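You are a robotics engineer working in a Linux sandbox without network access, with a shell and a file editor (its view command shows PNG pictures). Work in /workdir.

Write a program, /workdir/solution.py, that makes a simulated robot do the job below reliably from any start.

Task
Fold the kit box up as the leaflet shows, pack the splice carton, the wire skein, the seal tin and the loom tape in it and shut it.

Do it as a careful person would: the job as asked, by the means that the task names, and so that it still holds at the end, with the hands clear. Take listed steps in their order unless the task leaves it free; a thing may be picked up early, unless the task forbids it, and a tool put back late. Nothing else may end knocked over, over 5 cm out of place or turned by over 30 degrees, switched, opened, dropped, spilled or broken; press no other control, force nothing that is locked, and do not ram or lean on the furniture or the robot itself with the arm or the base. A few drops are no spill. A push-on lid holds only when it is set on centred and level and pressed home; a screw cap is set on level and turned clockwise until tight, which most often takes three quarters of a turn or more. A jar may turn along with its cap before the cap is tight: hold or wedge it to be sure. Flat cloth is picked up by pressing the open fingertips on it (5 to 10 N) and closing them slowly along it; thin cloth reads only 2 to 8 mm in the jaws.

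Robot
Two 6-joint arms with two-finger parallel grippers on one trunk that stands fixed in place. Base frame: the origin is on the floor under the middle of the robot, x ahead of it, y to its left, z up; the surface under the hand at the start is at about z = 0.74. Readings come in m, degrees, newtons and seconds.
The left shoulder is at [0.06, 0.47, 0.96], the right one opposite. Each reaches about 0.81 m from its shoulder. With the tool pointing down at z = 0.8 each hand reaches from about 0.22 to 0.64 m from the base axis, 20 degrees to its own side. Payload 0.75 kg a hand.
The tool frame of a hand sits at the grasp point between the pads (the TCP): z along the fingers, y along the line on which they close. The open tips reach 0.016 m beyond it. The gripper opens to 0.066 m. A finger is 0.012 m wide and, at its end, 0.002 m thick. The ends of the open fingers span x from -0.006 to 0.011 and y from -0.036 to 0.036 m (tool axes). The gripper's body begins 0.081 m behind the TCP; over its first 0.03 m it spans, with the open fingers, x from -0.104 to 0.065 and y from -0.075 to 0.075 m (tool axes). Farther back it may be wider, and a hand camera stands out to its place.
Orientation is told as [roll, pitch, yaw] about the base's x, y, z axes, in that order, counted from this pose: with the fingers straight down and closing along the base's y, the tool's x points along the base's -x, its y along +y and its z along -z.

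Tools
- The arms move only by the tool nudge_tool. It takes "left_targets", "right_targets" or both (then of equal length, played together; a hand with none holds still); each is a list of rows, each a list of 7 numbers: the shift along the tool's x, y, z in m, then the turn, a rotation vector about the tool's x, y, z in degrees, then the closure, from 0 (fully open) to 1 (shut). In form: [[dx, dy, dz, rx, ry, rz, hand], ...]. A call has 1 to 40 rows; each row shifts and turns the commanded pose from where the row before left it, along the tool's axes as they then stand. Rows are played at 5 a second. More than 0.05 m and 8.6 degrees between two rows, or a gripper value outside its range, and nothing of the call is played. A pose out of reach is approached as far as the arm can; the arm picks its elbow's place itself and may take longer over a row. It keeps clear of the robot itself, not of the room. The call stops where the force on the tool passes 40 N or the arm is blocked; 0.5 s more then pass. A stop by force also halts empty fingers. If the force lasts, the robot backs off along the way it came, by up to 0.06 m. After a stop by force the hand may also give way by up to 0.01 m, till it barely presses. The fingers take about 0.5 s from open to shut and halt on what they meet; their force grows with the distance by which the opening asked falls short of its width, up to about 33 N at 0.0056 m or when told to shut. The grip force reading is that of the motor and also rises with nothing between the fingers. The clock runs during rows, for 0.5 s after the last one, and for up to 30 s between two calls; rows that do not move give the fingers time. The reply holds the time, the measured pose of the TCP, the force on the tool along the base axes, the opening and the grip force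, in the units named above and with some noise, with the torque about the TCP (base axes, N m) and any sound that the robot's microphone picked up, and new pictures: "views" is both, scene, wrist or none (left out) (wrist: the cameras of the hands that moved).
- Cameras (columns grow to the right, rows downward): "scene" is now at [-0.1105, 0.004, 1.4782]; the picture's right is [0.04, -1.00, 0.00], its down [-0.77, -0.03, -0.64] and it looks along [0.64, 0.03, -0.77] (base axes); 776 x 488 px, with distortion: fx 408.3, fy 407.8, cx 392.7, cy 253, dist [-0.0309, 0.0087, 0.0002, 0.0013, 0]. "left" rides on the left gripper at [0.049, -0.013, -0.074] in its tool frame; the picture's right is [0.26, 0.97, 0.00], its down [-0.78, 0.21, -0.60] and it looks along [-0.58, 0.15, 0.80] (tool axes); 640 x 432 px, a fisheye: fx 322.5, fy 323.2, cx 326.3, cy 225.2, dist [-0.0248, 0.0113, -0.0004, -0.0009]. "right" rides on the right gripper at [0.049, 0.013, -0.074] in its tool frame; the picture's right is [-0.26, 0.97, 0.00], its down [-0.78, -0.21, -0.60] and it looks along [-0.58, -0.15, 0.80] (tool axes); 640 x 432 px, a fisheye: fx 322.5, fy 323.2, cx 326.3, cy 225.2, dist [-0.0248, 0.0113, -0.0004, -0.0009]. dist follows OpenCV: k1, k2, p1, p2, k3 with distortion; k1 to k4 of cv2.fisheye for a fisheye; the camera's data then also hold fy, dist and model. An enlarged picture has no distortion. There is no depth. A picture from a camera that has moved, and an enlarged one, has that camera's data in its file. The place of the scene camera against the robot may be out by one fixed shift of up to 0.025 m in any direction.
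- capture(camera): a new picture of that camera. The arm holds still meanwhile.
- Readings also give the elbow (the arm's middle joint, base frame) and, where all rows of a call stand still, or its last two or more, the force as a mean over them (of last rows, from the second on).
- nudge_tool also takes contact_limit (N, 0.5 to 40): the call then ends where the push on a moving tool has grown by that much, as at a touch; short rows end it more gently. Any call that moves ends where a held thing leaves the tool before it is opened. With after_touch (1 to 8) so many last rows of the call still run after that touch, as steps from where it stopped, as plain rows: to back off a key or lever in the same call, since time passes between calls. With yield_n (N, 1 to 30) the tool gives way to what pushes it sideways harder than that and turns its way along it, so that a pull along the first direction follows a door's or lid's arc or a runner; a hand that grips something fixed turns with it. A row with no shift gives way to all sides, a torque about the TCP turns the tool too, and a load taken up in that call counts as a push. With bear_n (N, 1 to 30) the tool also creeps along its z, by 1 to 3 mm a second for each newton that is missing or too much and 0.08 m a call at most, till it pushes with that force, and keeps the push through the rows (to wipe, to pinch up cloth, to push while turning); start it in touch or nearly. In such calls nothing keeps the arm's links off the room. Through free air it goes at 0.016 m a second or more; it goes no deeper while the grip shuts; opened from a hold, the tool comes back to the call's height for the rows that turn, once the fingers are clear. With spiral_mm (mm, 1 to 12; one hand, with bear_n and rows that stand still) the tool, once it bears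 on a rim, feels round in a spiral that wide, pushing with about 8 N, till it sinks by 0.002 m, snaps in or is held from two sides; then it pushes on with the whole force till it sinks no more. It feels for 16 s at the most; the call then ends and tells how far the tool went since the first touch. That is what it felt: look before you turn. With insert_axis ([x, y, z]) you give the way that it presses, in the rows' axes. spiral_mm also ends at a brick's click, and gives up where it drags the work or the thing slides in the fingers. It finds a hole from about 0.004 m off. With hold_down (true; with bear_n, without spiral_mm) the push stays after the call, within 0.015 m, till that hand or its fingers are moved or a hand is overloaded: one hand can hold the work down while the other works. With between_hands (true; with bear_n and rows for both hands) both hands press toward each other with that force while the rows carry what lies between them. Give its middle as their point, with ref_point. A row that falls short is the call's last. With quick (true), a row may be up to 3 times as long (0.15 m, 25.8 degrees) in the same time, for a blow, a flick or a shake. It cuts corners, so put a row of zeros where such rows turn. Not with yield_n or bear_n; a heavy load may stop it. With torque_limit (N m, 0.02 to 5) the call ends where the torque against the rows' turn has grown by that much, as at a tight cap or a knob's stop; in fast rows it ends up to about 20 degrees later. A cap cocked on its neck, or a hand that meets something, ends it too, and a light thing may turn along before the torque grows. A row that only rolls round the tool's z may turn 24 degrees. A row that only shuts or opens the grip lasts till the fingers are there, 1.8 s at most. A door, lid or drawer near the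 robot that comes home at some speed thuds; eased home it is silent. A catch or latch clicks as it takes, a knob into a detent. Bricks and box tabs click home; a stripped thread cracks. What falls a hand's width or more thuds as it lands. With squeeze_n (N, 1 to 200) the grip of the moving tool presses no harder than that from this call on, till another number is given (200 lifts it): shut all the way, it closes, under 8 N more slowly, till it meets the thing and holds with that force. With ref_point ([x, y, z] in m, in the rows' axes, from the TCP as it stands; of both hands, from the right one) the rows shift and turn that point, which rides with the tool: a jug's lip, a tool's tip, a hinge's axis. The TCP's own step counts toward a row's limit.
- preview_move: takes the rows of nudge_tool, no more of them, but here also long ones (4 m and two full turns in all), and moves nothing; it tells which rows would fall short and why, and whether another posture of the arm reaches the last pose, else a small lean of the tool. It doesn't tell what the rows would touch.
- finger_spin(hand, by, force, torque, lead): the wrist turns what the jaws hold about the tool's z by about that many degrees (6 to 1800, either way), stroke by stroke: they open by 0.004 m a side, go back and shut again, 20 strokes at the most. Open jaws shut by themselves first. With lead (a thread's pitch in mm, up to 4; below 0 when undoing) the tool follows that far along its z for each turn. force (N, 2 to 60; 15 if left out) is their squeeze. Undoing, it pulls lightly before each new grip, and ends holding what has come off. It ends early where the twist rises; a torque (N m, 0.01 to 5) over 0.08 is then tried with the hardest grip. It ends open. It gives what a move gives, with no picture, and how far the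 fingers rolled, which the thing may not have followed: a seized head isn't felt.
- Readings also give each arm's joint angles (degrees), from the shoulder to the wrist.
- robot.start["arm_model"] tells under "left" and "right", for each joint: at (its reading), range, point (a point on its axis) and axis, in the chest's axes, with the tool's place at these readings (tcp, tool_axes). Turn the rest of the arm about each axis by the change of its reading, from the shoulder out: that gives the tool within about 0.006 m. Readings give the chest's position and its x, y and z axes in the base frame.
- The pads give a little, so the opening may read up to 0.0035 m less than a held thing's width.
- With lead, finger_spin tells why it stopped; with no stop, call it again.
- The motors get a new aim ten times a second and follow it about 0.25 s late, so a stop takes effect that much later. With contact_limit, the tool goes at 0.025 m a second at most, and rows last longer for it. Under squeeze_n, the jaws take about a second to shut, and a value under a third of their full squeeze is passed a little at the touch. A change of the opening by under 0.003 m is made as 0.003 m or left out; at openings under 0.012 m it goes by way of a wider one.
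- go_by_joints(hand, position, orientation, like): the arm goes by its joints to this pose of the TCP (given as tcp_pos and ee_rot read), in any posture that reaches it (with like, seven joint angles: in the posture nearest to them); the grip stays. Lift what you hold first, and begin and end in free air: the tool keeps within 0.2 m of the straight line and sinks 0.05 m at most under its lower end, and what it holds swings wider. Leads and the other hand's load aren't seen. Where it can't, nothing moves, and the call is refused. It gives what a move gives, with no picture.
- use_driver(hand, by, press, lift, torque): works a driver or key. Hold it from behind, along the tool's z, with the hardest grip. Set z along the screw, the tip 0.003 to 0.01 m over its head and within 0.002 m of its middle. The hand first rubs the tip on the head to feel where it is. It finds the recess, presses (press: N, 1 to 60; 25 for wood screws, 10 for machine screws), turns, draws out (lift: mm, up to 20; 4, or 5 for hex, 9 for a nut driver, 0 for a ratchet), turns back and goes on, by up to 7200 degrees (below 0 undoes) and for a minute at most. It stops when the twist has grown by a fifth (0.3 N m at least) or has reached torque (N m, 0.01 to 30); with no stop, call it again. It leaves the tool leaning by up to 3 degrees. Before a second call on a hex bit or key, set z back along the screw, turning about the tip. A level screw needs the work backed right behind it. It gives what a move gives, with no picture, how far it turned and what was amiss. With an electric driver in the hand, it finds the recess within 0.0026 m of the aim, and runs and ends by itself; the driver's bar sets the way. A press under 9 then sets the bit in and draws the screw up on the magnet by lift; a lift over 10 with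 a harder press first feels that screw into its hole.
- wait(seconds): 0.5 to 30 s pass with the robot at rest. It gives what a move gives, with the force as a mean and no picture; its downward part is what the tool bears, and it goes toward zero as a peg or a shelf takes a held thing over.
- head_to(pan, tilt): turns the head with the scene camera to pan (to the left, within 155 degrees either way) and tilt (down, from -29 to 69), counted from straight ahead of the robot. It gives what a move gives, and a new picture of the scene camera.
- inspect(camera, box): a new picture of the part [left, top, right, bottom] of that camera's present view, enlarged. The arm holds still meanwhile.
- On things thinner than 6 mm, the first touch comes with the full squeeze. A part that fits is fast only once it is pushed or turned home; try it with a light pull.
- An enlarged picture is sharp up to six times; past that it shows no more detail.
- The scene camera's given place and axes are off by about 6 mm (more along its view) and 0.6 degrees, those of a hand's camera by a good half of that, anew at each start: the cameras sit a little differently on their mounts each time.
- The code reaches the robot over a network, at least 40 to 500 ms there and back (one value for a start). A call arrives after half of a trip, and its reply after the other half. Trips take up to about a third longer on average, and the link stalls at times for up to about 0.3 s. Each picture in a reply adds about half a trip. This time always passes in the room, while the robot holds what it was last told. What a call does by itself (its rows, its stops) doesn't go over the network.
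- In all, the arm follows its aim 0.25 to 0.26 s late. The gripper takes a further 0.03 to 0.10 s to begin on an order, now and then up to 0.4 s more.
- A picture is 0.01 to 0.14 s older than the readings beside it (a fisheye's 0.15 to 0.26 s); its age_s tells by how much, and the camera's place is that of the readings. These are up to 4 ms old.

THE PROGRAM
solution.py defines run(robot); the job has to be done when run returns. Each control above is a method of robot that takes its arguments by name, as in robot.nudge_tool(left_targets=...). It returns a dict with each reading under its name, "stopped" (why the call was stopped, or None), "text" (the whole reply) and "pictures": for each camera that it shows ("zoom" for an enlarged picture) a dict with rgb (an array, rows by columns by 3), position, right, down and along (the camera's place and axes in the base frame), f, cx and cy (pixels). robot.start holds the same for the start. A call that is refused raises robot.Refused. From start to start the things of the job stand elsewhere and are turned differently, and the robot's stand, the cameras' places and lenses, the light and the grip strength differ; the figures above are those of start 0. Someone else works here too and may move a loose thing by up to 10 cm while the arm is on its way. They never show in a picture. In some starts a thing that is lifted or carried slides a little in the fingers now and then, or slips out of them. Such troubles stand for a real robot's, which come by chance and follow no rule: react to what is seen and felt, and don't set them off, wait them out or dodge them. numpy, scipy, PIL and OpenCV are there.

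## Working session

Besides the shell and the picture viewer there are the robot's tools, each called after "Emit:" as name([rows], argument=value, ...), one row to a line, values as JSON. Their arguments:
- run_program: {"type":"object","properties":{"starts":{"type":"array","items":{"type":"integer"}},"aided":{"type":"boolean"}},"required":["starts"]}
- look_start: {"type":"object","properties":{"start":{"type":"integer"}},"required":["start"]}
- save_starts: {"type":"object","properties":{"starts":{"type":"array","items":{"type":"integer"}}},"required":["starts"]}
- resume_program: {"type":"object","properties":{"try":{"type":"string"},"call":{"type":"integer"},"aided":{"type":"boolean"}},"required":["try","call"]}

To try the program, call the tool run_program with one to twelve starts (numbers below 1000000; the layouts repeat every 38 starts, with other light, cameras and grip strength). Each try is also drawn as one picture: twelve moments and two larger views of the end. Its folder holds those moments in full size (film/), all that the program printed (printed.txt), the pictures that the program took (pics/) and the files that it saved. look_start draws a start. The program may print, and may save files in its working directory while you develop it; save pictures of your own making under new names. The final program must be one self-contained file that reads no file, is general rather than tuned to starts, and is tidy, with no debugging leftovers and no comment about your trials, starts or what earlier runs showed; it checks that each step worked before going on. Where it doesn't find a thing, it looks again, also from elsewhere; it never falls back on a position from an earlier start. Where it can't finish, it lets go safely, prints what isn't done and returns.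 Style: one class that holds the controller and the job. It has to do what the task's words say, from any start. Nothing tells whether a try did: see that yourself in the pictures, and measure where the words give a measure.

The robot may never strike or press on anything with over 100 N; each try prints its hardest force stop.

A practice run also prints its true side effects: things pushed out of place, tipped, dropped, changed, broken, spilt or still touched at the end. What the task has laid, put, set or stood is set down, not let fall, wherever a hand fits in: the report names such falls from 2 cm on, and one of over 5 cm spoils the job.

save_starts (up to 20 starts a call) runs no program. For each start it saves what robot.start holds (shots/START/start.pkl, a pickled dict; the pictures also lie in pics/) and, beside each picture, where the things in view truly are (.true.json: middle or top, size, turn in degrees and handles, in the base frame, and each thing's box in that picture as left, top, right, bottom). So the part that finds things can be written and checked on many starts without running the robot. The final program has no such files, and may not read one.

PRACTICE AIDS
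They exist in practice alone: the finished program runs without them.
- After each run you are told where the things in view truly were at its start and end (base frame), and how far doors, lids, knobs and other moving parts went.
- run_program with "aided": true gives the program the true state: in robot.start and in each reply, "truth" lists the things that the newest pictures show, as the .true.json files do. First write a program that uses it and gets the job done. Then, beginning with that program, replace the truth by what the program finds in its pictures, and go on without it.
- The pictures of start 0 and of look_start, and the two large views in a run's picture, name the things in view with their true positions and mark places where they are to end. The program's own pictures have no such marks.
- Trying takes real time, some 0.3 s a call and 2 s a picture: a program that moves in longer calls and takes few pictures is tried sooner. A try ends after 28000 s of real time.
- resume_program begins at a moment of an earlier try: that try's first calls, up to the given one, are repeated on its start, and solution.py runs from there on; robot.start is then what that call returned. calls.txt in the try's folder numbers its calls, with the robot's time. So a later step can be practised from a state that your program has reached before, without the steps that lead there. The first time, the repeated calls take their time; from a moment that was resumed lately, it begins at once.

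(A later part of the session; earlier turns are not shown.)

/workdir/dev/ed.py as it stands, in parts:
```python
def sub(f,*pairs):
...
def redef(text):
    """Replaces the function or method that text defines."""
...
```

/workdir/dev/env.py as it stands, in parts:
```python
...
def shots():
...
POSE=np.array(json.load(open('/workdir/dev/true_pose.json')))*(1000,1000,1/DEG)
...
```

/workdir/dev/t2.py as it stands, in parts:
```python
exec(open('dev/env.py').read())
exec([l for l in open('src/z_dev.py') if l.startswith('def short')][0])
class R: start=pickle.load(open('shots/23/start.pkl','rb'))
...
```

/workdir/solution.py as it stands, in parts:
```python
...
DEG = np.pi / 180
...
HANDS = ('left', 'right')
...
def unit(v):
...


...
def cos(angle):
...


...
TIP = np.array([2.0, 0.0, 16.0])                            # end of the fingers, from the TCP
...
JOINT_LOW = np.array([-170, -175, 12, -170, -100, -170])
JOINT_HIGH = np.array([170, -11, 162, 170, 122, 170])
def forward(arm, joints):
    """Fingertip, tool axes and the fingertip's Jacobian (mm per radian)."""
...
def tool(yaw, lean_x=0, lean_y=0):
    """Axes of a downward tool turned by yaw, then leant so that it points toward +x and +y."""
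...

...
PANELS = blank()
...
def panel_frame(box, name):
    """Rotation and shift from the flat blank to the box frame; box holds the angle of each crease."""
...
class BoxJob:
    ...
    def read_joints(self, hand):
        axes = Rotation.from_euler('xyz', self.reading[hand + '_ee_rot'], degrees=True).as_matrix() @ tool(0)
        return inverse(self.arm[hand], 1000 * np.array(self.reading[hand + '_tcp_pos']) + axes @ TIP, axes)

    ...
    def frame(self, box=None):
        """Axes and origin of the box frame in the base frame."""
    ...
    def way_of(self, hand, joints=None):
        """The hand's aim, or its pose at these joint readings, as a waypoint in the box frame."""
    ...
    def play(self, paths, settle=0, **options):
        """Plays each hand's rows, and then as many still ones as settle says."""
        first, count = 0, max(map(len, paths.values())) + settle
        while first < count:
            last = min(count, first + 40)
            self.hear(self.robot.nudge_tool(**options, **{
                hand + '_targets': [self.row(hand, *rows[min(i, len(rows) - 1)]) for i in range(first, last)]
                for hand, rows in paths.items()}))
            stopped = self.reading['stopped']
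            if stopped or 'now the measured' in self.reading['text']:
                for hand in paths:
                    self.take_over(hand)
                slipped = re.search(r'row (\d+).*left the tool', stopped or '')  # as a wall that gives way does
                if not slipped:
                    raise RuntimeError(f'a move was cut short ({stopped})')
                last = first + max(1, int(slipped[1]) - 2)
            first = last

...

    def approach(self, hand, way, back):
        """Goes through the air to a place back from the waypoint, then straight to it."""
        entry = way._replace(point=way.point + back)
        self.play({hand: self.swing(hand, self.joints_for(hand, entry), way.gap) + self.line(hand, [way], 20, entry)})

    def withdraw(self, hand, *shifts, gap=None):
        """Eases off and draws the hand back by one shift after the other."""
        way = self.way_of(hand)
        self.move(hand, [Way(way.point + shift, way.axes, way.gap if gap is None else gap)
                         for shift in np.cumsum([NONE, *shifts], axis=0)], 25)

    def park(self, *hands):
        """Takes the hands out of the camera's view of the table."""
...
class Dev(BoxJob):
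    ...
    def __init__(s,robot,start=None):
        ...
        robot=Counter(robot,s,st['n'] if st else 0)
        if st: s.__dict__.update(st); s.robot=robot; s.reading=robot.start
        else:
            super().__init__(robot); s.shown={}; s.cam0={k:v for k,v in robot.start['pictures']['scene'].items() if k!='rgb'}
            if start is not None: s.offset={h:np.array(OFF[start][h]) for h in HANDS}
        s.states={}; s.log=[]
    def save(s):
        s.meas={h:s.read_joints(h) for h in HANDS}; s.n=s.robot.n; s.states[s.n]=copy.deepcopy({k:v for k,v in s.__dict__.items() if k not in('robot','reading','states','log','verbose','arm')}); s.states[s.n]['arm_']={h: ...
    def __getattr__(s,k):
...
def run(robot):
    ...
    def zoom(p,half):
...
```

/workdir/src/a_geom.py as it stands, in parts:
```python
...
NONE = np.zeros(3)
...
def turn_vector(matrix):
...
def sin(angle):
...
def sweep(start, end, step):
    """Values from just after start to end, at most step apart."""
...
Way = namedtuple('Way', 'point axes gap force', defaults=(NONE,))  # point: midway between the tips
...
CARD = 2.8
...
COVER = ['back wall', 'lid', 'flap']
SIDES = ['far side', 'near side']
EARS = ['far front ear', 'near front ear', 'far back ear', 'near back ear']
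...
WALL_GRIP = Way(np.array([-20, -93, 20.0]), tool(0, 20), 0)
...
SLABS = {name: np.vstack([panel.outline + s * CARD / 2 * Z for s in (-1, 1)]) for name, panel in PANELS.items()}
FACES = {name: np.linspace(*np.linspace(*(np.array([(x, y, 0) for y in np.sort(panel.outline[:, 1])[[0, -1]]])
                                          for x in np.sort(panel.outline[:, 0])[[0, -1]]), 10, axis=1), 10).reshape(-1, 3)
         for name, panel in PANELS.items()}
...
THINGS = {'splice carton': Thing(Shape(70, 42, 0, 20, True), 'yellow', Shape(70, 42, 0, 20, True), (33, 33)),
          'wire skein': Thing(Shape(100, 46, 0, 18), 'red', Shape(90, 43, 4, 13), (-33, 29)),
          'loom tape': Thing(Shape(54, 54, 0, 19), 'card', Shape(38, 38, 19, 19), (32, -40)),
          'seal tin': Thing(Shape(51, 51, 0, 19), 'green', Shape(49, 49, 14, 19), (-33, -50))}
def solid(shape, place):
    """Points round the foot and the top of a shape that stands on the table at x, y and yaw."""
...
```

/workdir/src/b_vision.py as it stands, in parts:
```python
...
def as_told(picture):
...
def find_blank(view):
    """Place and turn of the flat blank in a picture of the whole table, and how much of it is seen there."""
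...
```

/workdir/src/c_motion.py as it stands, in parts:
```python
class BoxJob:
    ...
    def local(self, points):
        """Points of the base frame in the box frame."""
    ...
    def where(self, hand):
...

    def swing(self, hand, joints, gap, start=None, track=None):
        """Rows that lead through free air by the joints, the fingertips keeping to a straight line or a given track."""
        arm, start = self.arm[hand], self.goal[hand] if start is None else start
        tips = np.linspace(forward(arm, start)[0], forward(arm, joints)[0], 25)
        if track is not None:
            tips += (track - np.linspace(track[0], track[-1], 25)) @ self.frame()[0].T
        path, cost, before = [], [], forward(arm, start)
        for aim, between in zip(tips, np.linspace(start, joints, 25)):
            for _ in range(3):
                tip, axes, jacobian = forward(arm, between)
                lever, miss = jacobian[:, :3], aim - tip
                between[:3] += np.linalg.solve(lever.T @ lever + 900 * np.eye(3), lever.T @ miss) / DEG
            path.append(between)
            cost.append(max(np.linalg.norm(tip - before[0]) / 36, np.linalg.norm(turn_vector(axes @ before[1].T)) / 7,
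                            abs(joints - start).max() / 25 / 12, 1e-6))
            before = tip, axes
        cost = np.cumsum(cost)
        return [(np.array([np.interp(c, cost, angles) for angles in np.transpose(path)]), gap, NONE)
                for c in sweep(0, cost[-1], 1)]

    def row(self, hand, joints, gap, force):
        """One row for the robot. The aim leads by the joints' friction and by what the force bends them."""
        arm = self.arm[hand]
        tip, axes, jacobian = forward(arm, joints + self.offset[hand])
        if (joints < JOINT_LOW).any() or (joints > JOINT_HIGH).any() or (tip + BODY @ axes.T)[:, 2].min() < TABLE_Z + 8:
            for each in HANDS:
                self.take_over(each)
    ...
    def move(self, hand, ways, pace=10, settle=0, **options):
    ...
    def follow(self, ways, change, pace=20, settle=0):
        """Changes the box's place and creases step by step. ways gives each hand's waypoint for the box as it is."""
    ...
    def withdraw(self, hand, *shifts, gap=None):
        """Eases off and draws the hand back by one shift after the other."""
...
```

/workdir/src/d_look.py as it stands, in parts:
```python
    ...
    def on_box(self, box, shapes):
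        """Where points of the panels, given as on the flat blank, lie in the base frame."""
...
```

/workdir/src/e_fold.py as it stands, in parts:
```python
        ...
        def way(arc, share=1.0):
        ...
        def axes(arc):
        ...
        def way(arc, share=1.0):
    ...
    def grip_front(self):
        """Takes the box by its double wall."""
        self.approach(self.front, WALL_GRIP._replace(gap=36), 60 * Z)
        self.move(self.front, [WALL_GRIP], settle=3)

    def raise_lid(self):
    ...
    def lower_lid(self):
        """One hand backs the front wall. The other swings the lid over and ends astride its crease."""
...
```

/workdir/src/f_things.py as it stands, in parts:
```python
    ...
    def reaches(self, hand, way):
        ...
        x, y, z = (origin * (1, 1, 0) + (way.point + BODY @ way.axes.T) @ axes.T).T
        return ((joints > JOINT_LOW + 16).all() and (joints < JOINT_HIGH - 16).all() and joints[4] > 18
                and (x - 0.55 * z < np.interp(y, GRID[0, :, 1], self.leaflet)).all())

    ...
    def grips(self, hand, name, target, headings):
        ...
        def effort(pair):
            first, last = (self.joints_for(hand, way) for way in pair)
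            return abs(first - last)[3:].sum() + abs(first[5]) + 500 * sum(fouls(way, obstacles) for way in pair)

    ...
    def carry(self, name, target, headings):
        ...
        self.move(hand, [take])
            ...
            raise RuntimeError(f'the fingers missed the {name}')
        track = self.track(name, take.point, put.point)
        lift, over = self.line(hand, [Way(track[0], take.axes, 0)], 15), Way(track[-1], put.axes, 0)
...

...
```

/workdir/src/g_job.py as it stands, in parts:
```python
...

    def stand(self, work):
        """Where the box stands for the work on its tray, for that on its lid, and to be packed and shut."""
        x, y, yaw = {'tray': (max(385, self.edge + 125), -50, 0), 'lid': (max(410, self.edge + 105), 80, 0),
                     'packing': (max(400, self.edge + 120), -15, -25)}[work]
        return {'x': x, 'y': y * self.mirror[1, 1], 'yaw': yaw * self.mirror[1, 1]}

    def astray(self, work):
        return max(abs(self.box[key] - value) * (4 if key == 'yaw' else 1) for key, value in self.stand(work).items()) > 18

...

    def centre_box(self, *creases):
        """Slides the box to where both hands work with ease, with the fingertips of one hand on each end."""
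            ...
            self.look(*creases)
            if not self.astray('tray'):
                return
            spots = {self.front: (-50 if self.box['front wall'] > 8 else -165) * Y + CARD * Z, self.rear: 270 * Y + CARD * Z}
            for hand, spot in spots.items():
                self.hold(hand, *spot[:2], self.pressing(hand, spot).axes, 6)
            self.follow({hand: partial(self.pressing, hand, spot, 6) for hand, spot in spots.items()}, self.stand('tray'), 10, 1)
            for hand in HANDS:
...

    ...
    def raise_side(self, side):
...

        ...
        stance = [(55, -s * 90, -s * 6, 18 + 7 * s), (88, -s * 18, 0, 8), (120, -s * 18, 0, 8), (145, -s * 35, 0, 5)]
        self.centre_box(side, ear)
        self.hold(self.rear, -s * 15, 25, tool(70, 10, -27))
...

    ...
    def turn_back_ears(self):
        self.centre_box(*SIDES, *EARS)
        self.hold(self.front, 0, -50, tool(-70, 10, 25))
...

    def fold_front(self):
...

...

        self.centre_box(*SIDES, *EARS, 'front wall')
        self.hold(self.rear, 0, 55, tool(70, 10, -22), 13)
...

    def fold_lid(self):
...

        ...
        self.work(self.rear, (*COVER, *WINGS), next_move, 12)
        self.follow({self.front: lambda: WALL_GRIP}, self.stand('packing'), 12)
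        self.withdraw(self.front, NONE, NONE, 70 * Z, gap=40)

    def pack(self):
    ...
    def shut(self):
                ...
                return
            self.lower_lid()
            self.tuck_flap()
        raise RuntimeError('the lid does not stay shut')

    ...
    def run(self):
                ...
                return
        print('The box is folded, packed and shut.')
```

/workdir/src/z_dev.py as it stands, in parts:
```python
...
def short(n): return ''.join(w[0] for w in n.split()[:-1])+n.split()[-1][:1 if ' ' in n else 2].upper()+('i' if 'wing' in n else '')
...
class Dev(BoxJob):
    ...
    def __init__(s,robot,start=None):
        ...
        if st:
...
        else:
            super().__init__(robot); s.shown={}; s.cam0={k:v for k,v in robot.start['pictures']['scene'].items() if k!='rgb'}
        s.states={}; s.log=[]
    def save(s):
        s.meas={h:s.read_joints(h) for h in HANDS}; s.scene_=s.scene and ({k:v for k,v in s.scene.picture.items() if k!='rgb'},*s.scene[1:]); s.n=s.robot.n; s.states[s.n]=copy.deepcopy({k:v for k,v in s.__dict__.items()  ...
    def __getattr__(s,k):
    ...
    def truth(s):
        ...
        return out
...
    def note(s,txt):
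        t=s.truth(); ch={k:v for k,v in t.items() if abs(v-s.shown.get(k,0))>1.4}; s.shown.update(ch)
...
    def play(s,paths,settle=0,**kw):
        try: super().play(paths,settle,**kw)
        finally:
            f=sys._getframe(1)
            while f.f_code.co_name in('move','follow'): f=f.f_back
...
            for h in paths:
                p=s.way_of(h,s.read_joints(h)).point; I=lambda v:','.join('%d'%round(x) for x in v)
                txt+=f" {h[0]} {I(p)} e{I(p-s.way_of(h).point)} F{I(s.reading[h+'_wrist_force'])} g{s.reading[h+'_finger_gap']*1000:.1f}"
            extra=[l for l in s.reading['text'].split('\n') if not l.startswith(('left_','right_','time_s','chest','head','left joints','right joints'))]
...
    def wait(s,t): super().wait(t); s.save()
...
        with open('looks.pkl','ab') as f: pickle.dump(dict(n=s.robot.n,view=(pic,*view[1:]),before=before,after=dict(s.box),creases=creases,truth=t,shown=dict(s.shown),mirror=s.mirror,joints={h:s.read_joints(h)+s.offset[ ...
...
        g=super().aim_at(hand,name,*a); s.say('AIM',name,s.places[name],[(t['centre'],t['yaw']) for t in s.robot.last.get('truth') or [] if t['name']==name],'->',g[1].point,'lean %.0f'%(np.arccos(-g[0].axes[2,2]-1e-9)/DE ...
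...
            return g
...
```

```bash
cd /workdir; ls src; python3 - <<'E'
s=open('src/z_dev.py').read()
a=s.index('    def note(s,txt)')
s=s[:a]+'''    def say(s,*txt):
        with open('trace.txt','a') as f: print(s.robot.n,*txt,file=f)
    def note(s,txt):
        t=s.truth(); ch={k:v for k,v in t.items() if abs(v-s.shown.get(k,0))>1.4}; s.shown.update(ch)
        s.say(txt,'|',' '.join(f'{short(k)}={v:.0f}' for k,v in ch.items()))
    def play(s,paths,settle=0,**kw):
        try: super().play(paths,settle,**kw)
        finally:
            f=sys._getframe(1)
            while f.f_code.co_name in('move','follow'): f=f.f_back
            txt='  '+f.f_code.co_name[:7]
            for h in paths:
                p=s.way_of(h,s.read_joints(h)).point; I=lambda v:','.join('%d'%round(x) for x in v)
                txt+=f" {h[0]} {I(p)} e{I(p-s.way_of(h).point)} F{I(s.reading[h+'_wrist_force'])} g{s.reading[h+'_finger_gap']*1000:.1f}"
            extra=[l for l in s.reading['text'].split('\\n') if not l.startswith(('left_','right_','time_s','chest','head','left joints','right joints'))]
            if extra and 'views' not in kw: txt+=' !!'+str(extra)[:300]
            s.note(txt); s.save()
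    def wait(s,t): super().wait(t); s.save()
    def fit_box(s,view,creases):
        before=dict(s.box); wrong=super().fit_box(view,creases); t=s.truth()
        s.say('LOOK %.3f'%wrong,' '.join(f'{short(k)}={s.box[k]:.0f}'+(f'({s.box[k]-t[k]:+.0f})' if k in t else '') for k in('x','y','yaw',*creases)))
        pic={**view.picture,'rgb':cv2.imencode('.png',view.picture['rgb'])[1]}
        with open('looks.pkl','ab') as f: pickle.dump(dict(n=s.robot.n,view=(pic,*view[1:]),before=before,after=dict(s.box),creases=creases,truth=t,shown=dict(s.shown),mirror=s.mirror,joints={h:s.read_joints(h)+s.offset[h] for h in HANDS}),f)
        s.save(); return wrong
    def find_things(s):
        try: super().find_things()
        finally: s.say('THINGS',*[f'{k[-4:]} {v}' for k,v in s.places.items()]); s.save()
    def aim_at(s,hand,name,*a):
        g=super().aim_at(hand,name,*a); s.say('AIM',name,s.places[name],[(t['centre'],t['yaw']) for t in s.robot.last.get('truth') or [] if t['name']==name],'->',g[1].point,'lean %.0f'%(np.arccos(-g[0].axes[2,2]-1e-9)/DEG)); return g
    def map_table(s):
        super().map_table(); s.say('CAL edge',s.edge,'leaflet',s.leaflet.min(),s.offset,s.mount['scene'])
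    def let_go(s):
        s.say('TROUBLE',sys.exc_info()[1]); s.troubles+=1
        if s.scene and s.edge: s.pic()
        if s.troubles>s.patience: raise SystemExit
        super().let_go()
    def pic(s,margin=10): s.zoom(np.vstack(s.on_box(s.box,SLABS)),margin); s.note('PIC'); s.save()
    def steps(s):
        def wrap(t,f):
            def g(): s.save(); s.say('STEP',t,'t=%.0f'%s.reading['time_s']); f()
            return g
        return {t:wrap(t,f) for t,f in list(super().steps().items())[s.part]}
    def go(s,first=0,last=99,patience=2):
        s.part=slice(first,last+1); s.patience=patience; s.troubles=0
        try: s.run()
        except SystemExit: print('gave up at',s.robot.n)
for _n in('scoop_ear','scoop_front','lever_side','push_over','push_ear','tap_side','roll_front','seat_tabs','press_wall','raise_lid','bend','flatten_wing','lower_lid','tuck_flap','rake','carry'):
    def _f(s,*a,_n=_n,**k): s.say('DO',_n,*[x for x in a if isinstance(x,str) and x not in HANDS]); return getattr(BoxJob,_n)(s,*a,**k)
    setattr(Dev,_n,_f)
'''
s=s.replace("if st: s.__dict__.update(st); s.robot=robot; s.reading=robot.start","""if st:
            s.__dict__.update(st); s.robot=robot; s.reading=robot.start; s.scene=s.scene_ and View({**s.scene_[0],'rgb':np.zeros((488,776,3),'u1')},*s.scene_[1:])
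            if s.edge: s.table=(GRID[...,0]>s.edge)&(GRID[...,0]<s.leaflet)&(abs(GRID[...,1])<500)""")
s=s.replace("s.n=s.robot.n; s.states","s.scene_=s.scene and ({k:v for k,v in s.scene.picture.items() if k!='rgb'},*s.scene[1:]); s.n=s.robot.n; s.states")
s=s.replace("'verbose','arm')","'verbose','arm','scene','table')").replace("pickle.dump(s.states,open('states.pkl','wb'))","f=open('states.pkl','ab'); pickle.dump({s.n:s.states.pop(s.n)},f); f.close()")
s=''.join(l for l in s.splitlines(True) if not l.startswith('OFF=') and 'OFF[start]' not in l)
open('src/z_dev.py','w').write(s)
E
cat > dev/mk2.py <<'E'
import sys,pickle,glob,os
st=''
if len(sys.argv)>2:
    f=open(glob.glob(f'/workdir/runs/{sys.argv[1]}/states.pkl')[0],'rb'); S={}
    while f.peek(1): S.update(pickle.load(f))
    st=pickle.dumps(S[int(sys.argv[2])]).hex()
src=''.join(open(f).read() for f in sorted(glob.glob('/workdir/src/[a-x]_*.py')))
open('/workdir/solution.py','w').write(src+f'\nSTATE="{st}"\n'+open('/workdir/src/z_dev.py').read()+sys.stdin.read())
import runpy; runpy.run_path('/workdir/solution.py'); print('built')
E
cat > dev/mock3.py <<'E'
"""Kinematic stand-in for the whole job: reach, singularity and clearance checks."""
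exec(open('/workdir/dev/env.py').read())
from scipy.spatial import cKDTree
import io,contextlib
def boxpts(x,y,z,st=14):
    g=np.stack(np.meshgrid(*[np.linspace(a,b,int((b-a)/st)+2) for a,b in(x,y,z)],indexing='ij'),-1); m=np.ones(g.shape[:3],bool); m[1:-1,1:-1,1:-1]=0; return g[m]
BD=np.r_[boxpts((-22,22),(-75,75),(-110,-81)),boxpts((-104,0),(-45,45),(-150,-105)),boxpts((30,65),(-30,30),(-100,-70)),boxpts((-28,28),(-35,35),(-225,-110))]-TIP
def fingers(g): return np.array([[sx*(5.5+.36*t if t<70 else 25),sy*(g/2+w),-t] for t in range(25,97,10) for sx in(-1,0,1) for sy in(-1,1) for w in(.1*t,min(2+.46*t,36))])
LIM=dict(sing=16,hh=20,table=14,box=10,lim=5,elbow=24,plat=10,leaf=10,item=8)
class Rob:
    class Refused(Exception): pass
    rows=0; calls=0
    def reply(s):
        r=dict(s.start); j=s.job
        for h in HANDS:
            p,R,_=forward(j.arm[h],j.goal[h]); p=p+Z*max(0,740-p[2]+abs(R[2,1])*j.gap[h]/2); r[h+'_tcp_pos']=(p-R@TIP)/1000; r[h+'_ee_rot']=Rotation.from_matrix(R@tool(0)).as_euler('xyz',degrees=True); r[h+'_finger_gap']=max(j.gap[h],j.between)/1000
        return r
    def nudge_tool(s,**kw): s.calls+=1; s.rows+=max(len(kw.get(h+'_targets',[])) for h in HANDS); return s.reply()
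    def wait(s,seconds): s.rows+=5*seconds; return s.reply()
class M(BoxJob):
    between=2; cur=None; looks=0
    def calibrate(j):
        j.park(*HANDS); v=as_told(S['pictures']['scene']); sc,*p=find_blank(v); d=POSE[s]-p; j.scene=v._replace(position=v.position+(d[0],d[1],0))
        j.box.update(zip(('x','y','yaw'),POSE[s]))
        if cos(j.box['yaw'])<0: j.mirror,j.front,j.rear=np.diag([1.,-1,1]),'left','right'; j.box['yaw']=j.box['yaw']%360-180
        j.map_table(); j.places={n:np.array([450,-450-40*i,0.]) for i,n in enumerate(THINGS)}; j.places.update({t['name']:np.r_[np.array(t['centre'][:2])*1000,t['yaw']] for t in T if t['name'] in THINGS})
    def look(j,*c): j.looks+=1
    def find_things(j): j.park(*HANDS)
    def hand_view(j,*a): return None
    def rake(j,h,n): j.cur=n; super().rake(h,n); j.places[n][:2]+=90*unit(j.arm[h].shoulder[:2]-j.places[n][:2]); j.W['raked '+n]=0
    def seat_tabs(j,h): j.clicks+=2; j.between=8.5; super().seat_tabs(h); j.between=2
    def grip_front(j): j.between=8.5; super().grip_front(); j.between=2
    def carry(j,n,*a):
        j.cur=n; j.between=THINGS[n].body.width-2; super().carry(n,*a); j.between=2; j.cur=None
        if len(a[1])>2: j.W['set %s %s'%(n[-4:],j.places[n][:2].astype(int))]=0
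    def play(j,paths,*a,**k):
        f=sys._getframe(1)
        while f.f_code.co_name in('move','follow','approach','withdraw','bear'): f=f.f_back
        def low(k,v,who=''):
            if v<LIM[k]: key=f.f_code.co_name+':'+k+who; j.W[key]=min(j.W.get(key,99),round(v))
        A,o=j.frame(); FR={n:panel_frame(j.box,n) for n in PANELS}
        for i in range(max(map(len,paths.values()))):
            C={}
            for h in HANDS:
                q,g,_=paths[h][min(i,len(paths[h])-1)] if h in paths else (j.goal[h],j.gap[h],0); w=j.way_of(h,q); C[h]=w.point+BD@w.axes.T, w.point+fingers(g)@w.axes.T
                if h in paths:
                    low('sing',q[4]); low('lim',min(np.delete(q-JOINT_LOW,2).min(),(JOINT_HIGH-q).min())); low('elbow',q[2]); low('table',C[h][0][:,2].min())
                    W=o+C[h][0]@A.T; low('plat',np.hypot(np.maximum(W[:,0]-170,0),np.maximum(W[:,2]-830,0)).min())
                    if j.edge:
                        low('leaf',(np.interp(W[:,1],GRID[0,:,1],j.leaflet)-W[:,0]+.65*(W[:,2]-740)).min()*.84)
                        W=o+np.vstack([*C[h],w.point+np.outer([-g/2,g/2],w.axes[:,1])])@A.T; W=W[W[:,2]<790]
                        for n,p in j.places.items():
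                            if n!=j.cur and len(W): low('item',cKDTree(solid(THINGS[n].body,p)).query(W)[0].min(),n[-4:])
                    if sys._getframe(1).f_code.co_name!='follow':
                      for n,p in PANELS.items():
                        R,t=FR[n]; L=(C[h][0]-t)@R; low('box',np.linalg.norm(L-np.clip(L,p.outline.min(0),p.outline.max(0)),axis=1).min(),n)
            low('hh',cKDTree(np.vstack(C['left'])).query(np.vstack(C['right']),distance_upper_bound=30)[0].min())
        super().play(paths,*a,**k)
def find_thing(v,n): return j.places[n].copy()
want=[int(a) for a in sys.argv[1:]] or range(38)
for s,S,T in shots():
    if s not in want: continue
    r=Rob(); r.start=S; j=r.job=M(r); j.W={}; out=io.StringIO()
    with contextlib.redirect_stdout(out): j.run()
    L=out.getvalue().split('\n')
    print(s,'e=%d l=%d'%(j.edge,j.leaflet.min()),'%ds'%(r.rows/5+r.calls*.8+j.looks),'ok' if L[0].startswith('The box is') else L[0],'; '.join(f'{k} {v}' if ':' in k else k for k,v in j.W.items()),flush=True)
E
time python3 dev/mock3.py 23 20 6 7
```

```text
a_geom.py
b_vision.py
c_motion.py
d_look.py
e_fold.py
f_things.py
g_job.py
z_dev.py
6 e=339 l=750 214s Trouble in making room: the left arm does not reach. raked wire skein; rake:sing 13; rake:lim -2; let_go:sing 10; let_go:lim 2; let_go:plat 5; set tape [ 423 -399]; set  tin [ 612 -398]; touch_down:lim 5; slide_to_end:lim 5; lever_side:lim -2
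7 e=294 l=630 779s Trouble in making room: the right arm does not reach. raked splice carton; set rton [ 633 -453]; set tape [ 627 -357]; raked seal tin; rake:sing 14; rake:lim -3; let_go:sing 9; let_go:lim 2; let_go:plat 5; lever_side:table 9; roll_front:boxinner wall 5; flatten_wing:boxflap 0; flatten_wing:boxfar wing 0; flatten_wing:boxlid 0; rake:item tin 4
20 e=219 l=600 681s Trouble in packing the things: the right arm does not reach. set kein [615 438]; set tape [ 522 -399]; set  tin [ 444 -432]; lever_side:table 9; roll_front:boxinner wall 5; flatten_wing:boxflap 0; flatten_wing:boxfar wing 0; flatten_wing:boxlid 0; raked splice carton; rake:lim -4; rake:sing 15; let_go:sing 9; let_go:lim 0; let_go:plat 5
23 e=288 l=630 665s Trouble in packing the things: the right arm does not reach. set rton [ 453 -408]; set kein [645 438]; lever_side:table 9; roll_front:boxinner wall 5; flatten_wing:boxflap 0; flatten_wing:boxfar wing 0; flatten_wing:boxlid 0; raked splice carton; rake:lim -2; rake:sing 15; let_go:sing 10; let_go:lim 3; let_go:plat 5
real	0m18.058s
user	0m18.009s
sys	0m0.176s
```

```bash
cd /workdir; python3 - <<'E'
import sys; sys.path.insert(0,'/workdir/dev')
from ed import *
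sub('f','(joints > JOINT_LOW + 16).all() and (joints < JOINT_HIGH - 16).all() and joints[4] > 18','(joints > JOINT_LOW + 16).all() and (joints < JOINT_HIGH - 4).all() and joints[4] > 18')
E
sed -i 's/^def find_thing(v,n)/import os\nif os.environ.get("X0"):\n    M.stand=lambda j,w:{**BoxJob.stand(j,w),**({"x":float(os.environ["X0"])} if w=="tray" else {})}\n    JOINT_HIGH[1]=5; JOINT_LOW[2]=-1\ndef find_thing(v,n)/; s/if v<LIM\[k\]:/if v<LIM[k] and (f.f_code.co_name,k) not in(("flatten_wing","box"),("roll_front","box"),("lever_side","table")):/' dev/mock3.py; for x in 420 435 450 465; do X0=$x python3 dev/mock3.py 6; done;  python3 dev/mock3.py 23 20 7 11
```

```text
6 e=339 l=750 695s Trouble in packing the things: the right arm does not reach. carry:elbow 17; set kein [651 438]; set tape [ 423 -399]; set  tin [ 612 -398]; rake:itemtape 3; raked splice carton; rake:sing 15; rake:lim -2; let_go:sing 9; let_go:lim 2; let_go:plat 5
6 e=339 l=750 694s Trouble in packing the things: the right arm does not reach. set kein [666 438]; set tape [ 423 -399]; set  tin [ 612 -398]; rake:itemtape 3; raked splice carton; rake:sing 15; rake:lim -2; let_go:sing 9; let_go:lim 2; let_go:plat 5
6 e=339 l=750 699s Trouble in packing the things: the right arm does not reach. carry:elbow 16; park:elbow 18; set kein [681 437]; set tape [ 423 -399]; set  tin [ 612 -398]; push_over:elbow 24; rake:itemtape 3; raked splice carton; rake:sing 15; rake:lim -2; let_go:sing 9; let_go:lim 2; let_go:plat 5
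6 e=339 l=750 700s Trouble in packing the things: the right arm does not reach. set kein [696 438]; set tape [ 423 -399]; set  tin [ 612 -398]; push_over:elbow 0; push_ear:elbow 17; rake:itemtape 3; raked splice carton; rake:sing 15; rake:lim -2; let_go:sing 9; let_go:lim 2; let_go:plat 5
7 e=294 l=630 710s Trouble in packing the things: the splice carton cannot be taken where it lies. set rton [ 633 -453]; set tape [ 627 -357]; set  tin [ 627 -270]; raked splice carton; rake:lim -3; rake:sing 15; let_go:sing 9; let_go:lim 2; let_go:plat 5
11 e=213 l=603 729s Trouble in packing the things: the splice carton cannot be taken where it lies. set rton [ 600 -348]; set kein [348 423]; set tape [ 591 -444]; set  tin [ 519 -471]; hold:plat 0; centre_box:plat 0; rake:leaf 8; raked splice carton; rake:lim -2; rake:sing 15; let_go:sing 9; let_go:lim 2; let_go:plat 5
20 e=219 l=600 718s ok set kein [615 438]; set tape [ 522 -399]; set  tin [ 444 -432]; tuck_flap:sing 12
23 e=288 l=630 688s ok set rton [ 453 -408]; set kein [645 438]; tuck_flap:sing 12
```

```bash
cd /workdir; python3 - <<'E'
import sys; sys.path.insert(0,'/workdir/dev')
from ed import *
redef('''
    def stand(self, work):
        """Where the box stands for each part of the work: in reach of both hands, and far enough from the table's edge."""
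        s = self.mirror[1, 1]
        least, inset, y, yaw = {'near side': (385, 125, -50 * s, 0), 'tray': (385, 105, -50 * s, 0), 'lid': (410, 100, 80 * s, 0),
                                'packing': (400, 85, -30, -25 * s), 'shutting': (410, 90, -20 * s, 0)}[work]
        return {'x': max(least, self.edge + inset), 'y': y, 'yaw': yaw}
''')
sub('g',"def centre_box(self, *creases):","def centre_box(self, work, *creases):","if not self.astray('tray')","if not self.astray(work)","self.stand('tray'), 10, 1)","self.stand(work), 10, 1)",
"spots = {self.front: (-50 if self.box['front wall'] > 8 else -165) * Y + CARD * Z, self.rear: 270 * Y + CARD * Z}",
"spots = {self.front: np.array([0, -40 if self.box['front wall'] > 12 else -165, CARD]), self.rear: np.array([30, 210, CARD])}",
"self.centre_box(side, ear)","self.centre_box('tray' if s > 0 else side, side, ear)","self.centre_box(*SIDES, *EARS)","self.centre_box('tray', *SIDES, *EARS)","self.centre_box(*SIDES, *EARS, 'f","self.centre_box('tray', *SIDES, *EARS, 'f",
'''        self.follow({self.front: lambda: WALL_GRIP}, self.stand('packing'), 12)
        self.withdraw(self.front, NONE, NONE, 70 * Z, gap=40)
''','''        self.leave_box('packing')
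''','''            self.lower_lid()
''','''            if self.astray('shutting'):
                self.grip_front()
                self.leave_box('shutting')
                self.look(*COVER)
            self.lower_lid()
''', "for key, value in self.stand(work).items()) > 18","for key, value in self.stand(work).items()) > 14")
sub('e','''WALL_GRIP._replace(gap=36), 60 * Z)
        self.move(self.front, [WALL_GRIP], settle=3)
''','''WALL_GRIP._replace(gap=28), 60 * Z)
        self.move(self.front, [WALL_GRIP], settle=3)
        if not 0.005 < self.reading[self.front + '_finger_gap'] < 0.012:
            raise RuntimeError('the fingers missed the front wall')

    def leave_box(self, work):
        """Slides the box, held by its double wall, to where it stands for that work, and lets go."""
        self.follow({self.front: lambda: WALL_GRIP}, self.stand(work), 12, 1)
        self.withdraw(self.front, NONE, NONE, 70 * Z, gap=28)
        self.park(self.front)
''')
E
(python3 dev/mock3.py $(seq 0 18) > /tmp/m1.txt &) ; python3 dev/mock3.py $(seq 19 37) > /tmp/m2.txt; sleep 8; cat /tmp/m1.txt /tmp/m2.txt | sed 's/set \(....\) \[[^]]*\]/\1/g'
```

```text
0 e=240 l=630 724s ok rton; kein; tape; carry:boxflap 7; park:boxflap 10; leave_box:itemtape 7
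1 e=234 l=627 706s ok kein; tape; park:boxflap 10; leave_box:itemtape 7
2 e=237 l=627 742s ok rton; kein; tape;  tin; leave_box:itemtape 7
3 e=228 l=621 722s ok kein; tape;  tin; park:boxflap 10; leave_box:itemtape 7
4 e=240 l=630 707s ok rton; kein; park:boxflap 10; leave_box:itemtape 7
5 e=216 l=621 742s ok rton; kein; tape;  tin; carry:boxlid 9; carry:boxflap 9; park:boxflap 10; leave_box:itemtape 7
6 e=339 l=750 772s ok carry:lim 4; kein; tape;  tin; lever_side:lim 4; push_over:lim 3; carry:boxflap 4; carry:boxnear wing 8; park:boxflap 1
7 e=294 l=630 796s Trouble in packing the things: the right arm does not reach. rton; tape; carry:lim 5;  tin; aim_at:boxflap 0; aim_at:boxfar wing 8; carry:boxlid 0; carry:boxflap 0; carry:boxfar wing 2; carry:elbow 0; let_go:lim 5; let_go:boxlid 0; let_go:boxfar wing 2; let_go:boxflap 0; park:boxflap 1
8 e=291 l=660 775s ok raked splice carton; rton; kein; tape; leave_box:itemtape 7
9 e=240 l=660 708s ok park:elbow 24; kein; tape; leave_box:itemtape 7
10 e=285 l=738 749s ok park:elbow 19; kein; park:boxflap 10; raked seal tin; leave_box:itemtape 7
11 e=213 l=603 754s ok rton; kein; tape;  tin; hold:plat 10; carry:boxlid 0; carry:boxnear wing 0; carry:boxflap 0; park:boxflap 7
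12 e=243 l=615 711s ok kein; tape; park:boxflap 10; leave_box:itemtape 7
13 e=291 l=729 749s ok kein; tape; park:boxflap 10; carry:lim 5; leave_box:itemtape 7
14 e=252 l=633 726s ok rton; kein;  tin; leave_box:itemtape 7
15 e=240 l=687 718s ok kein;  tin; leave_box:itemtape 7
16 e=282 l=660 761s ok rton; kein;  tin; leave_box:itemtape 7
17 e=288 l=717 774s ok kein; tape;  tin; rake:sing 12; raked splice carton; park:boxflap 10; leave_box:itemtape 7
18 e=234 l=621 723s ok rton; kein;  tin; carry:boxlid 7; carry:boxflap 6; park:boxflap 10; leave_box:itemtape 7
19 e=288 l=705 762s ok kein; tape;  tin; park:boxflap 10; leave_box:itemtape 7
20 e=219 l=600 728s ok kein; tape;  tin; leave_box:itemtape 7
21 e=222 l=624 712s ok park:elbow 23; rton; kein; leave_box:itemtape 7
22 e=240 l=624 708s ok tape;  tin; park:boxflap 3; leave_box:itemtape 7
23 e=288 l=630 743s ok rton; kein; leave_box:itemtape 7
24 e=237 l=657 707s ok kein; tape; park:boxflap 10; leave_box:itemtape 7
25 e=240 l=696 717s ok carry:lim 5; rton; kein; park:boxflap 10; leave_box:itemtape 7
26 e=231 l=645 707s ok kein;  tin; park:boxflap 10; leave_box:itemtape 7
27 e=243 l=621 722s ok rton; kein; tape; carry:boxlid 5; carry:boxflap 2; park:boxflap 10; leave_box:itemtape 7
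28 e=240 l=663 714s ok rton; kein; carry:boxflap 9; park:boxflap 10; leave_box:itemtape 7
29 e=234 l=723 692s ok kein; park:boxflap 10; leave_box:itemtape 7
30 e=207 l=600 710s ok kein;  tin; lever_side:leaf 8; park:boxflap 10; leave_box:itemtape 7
31 e=288 l=735 797s ok rake:sing 12; raked splice carton; rton; kein; tape;  tin; leave_box:itemtape 7
32 e=252 l=726 708s ok kein;  tin; park:boxflap 10; leave_box:itemtape 7
33 e=285 l=627 776s ok rton; kein; tape; park:boxflap 10; raked seal tin; leave_box:itemtape 7
34 e=243 l=705 710s ok kein;  tin; park:boxflap 10; leave_box:itemtape 7
35 e=243 l=606 691s ok kein; leave_box:itemtape 7
36 e=237 l=660 721s ok rton; kein; tape; leave_box:itemtape 7
37 e=243 l=684 738s ok rton; kein; tape;  tin; carry:boxflap 8; park:boxflap 10; leave_box:itemtape 7
```

```bash
cd /workdir; python3 - <<'E'
import sys; sys.path.insert(0,'/workdir/dev')
from ed import *
sub('g',"(400, 85, -30, -25 * s)","(400, 85, -50, 25 * s)")
redef('''
    def track(self, hand, name, first, last):
        """The lowest way for a carried thing over the box and the other things, straight or round their far side."""
        obstacles, shoulder, tracks = self.obstacles(name), self.local(self.arm[hand].shoulder), []
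        for aside in (0, 40, 80, 120):
            points = np.linspace(first, last, 25)
            out = (points - shoulder) * (1, 1, 0)
            far = np.linalg.norm(out, axis=1)
            points += out * (np.clip(580 - far, 0, aside * sin(np.linspace(0, 180, 25))) / far)[:, None]
            apart = np.linalg.norm(points[:, None, :2] - obstacles[:, :2], axis=2) - THINGS[name].body.length / 2
            points[:, 2] = np.maximum((obstacles[:, 2] + np.interp(apart, (10, 60), (22, -200))).max(1), 30)
            tracks.append(points)
        return min(tracks, key=lambda points: (points[:, 2] ** 2).mean())
''')
sub('f','self.track(name,','self.track(hand, name,','sum(fouls(way, obstacles) for way in pair)','sum(fouls(way, obstacles, -3) for way in pair)')
redef('''
def fouls(way, points, behind):
    """Whether the gripper touches any of the points, from so far behind its fingertips on."""
    x, y, z = ((points - way.point) @ way.axes).T
    fingers = (z > -115) & (abs(x) < np.minimum(10 - 0.36 * z, 35)) & (abs(y) < way.gap / 2 + 5 - 0.46 * z)
    body = (z < np.interp(x, (-40, -30), (-105, -72))) & (abs(x + 21) < 100) & (abs(y) < np.where(abs(x) < 35, 88, 58))
    return ((fingers | body) & (z < -behind)).any()
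''')
redef('''
    def swing(self, hand, joints, gap, start=None, track=None):
        """Rows that lead through free air by the joints. The fingertips keep to a straight line or a given track,
        and rise where the gripper would meet the box."""
        def bring(between, aim):
            for _ in range(3):
                tip, axes, jacobian = forward(arm, between + self.offset[hand])
                lever = jacobian[:, :3]
                between[:3] += np.linalg.solve(lever.T @ lever + 900 * np.eye(3), lever.T @ (aim - tip)) / DEG
            return axes

        arm, path = self.arm[hand], np.linspace(self.goal[hand] if start is None else start, joints, 25)
        tips = np.linspace(*(forward(arm, path[end] + self.offset[hand])[0] for end in (0, -1)), 25)
        if track is not None:
            tips = self.frame()[1] + track @ self.frame()[0].T
        box, held = np.vstack(self.on_box(self.box, FACES)), []
        for i, (tip, between) in enumerate(zip(tips, path)):
            held.append(bring(between, tip))
            while 0 < i < 24 and fouls(Way(tip, held[-1], gap), box, 70):
                tip += 8 * Z
            bring(between, tip)
        steps = [max(np.linalg.norm(shift) / 36, np.linalg.norm(turn_vector(a.T @ b)) / 7, abs(change).max() / 12, 1e-6)
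                 for shift, a, b, change in zip(np.diff(tips, axis=0), held, held[1:], np.diff(path, axis=0))]
        cost = np.cumsum([0, *steps])
        return [(np.array([np.interp(c, cost, angles) for angles in path.T]), gap, NONE) for c in sweep(0, cost[-1], 1)]
''')
E
sed -i 's/item=8/item=6/; s/lim=5/lim=3/; s/elbow=24/elbow=18/' dev/mock3.py; (python3 dev/mock3.py 0 5 6 7 11 > /tmp/m1.txt &) ; python3 dev/mock3.py 17 22 27 30 23 > /tmp/m2.txt; sleep 4; cat /tmp/m1.txt /tmp/m2.txt | sed 's/set \(....\) \[[^]]*\]/\1/g'; echo 'def run(robot): Dev(robot).go()' | python3 dev/mk2.py
```

```text
0 e=240 l=630 720s ok rton; kein; tape; leave_box:item tin 5
5 e=216 l=621 737s ok rton; kein; tape;  tin; leave_box:item tin 5
6 e=339 l=750 775s ok kein; tape;  tin; push_over:lim 3; raked wire skein; leave_box:item tin 3
7 e=294 l=630 766s ok rton; tape;  tin
11 e=213 l=603 738s ok rton; kein; carry:leaf -6; tape;  tin; hold:plat 10
17 e=288 l=717 772s ok kein; tape;  tin; rake:sing 12; raked splice carton; leave_box:item tin 5
22 e=240 l=624 702s ok tape;  tin; leave_box:item tin 5
23 e=288 l=630 739s ok rton; kein; leave_box:item tin 5
27 e=243 l=621 717s ok rton; kein; tape; leave_box:item tin 5
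30 e=207 l=600 704s ok kein;  tin; lever_side:leaf 8; leave_box:item tin 5
built
```

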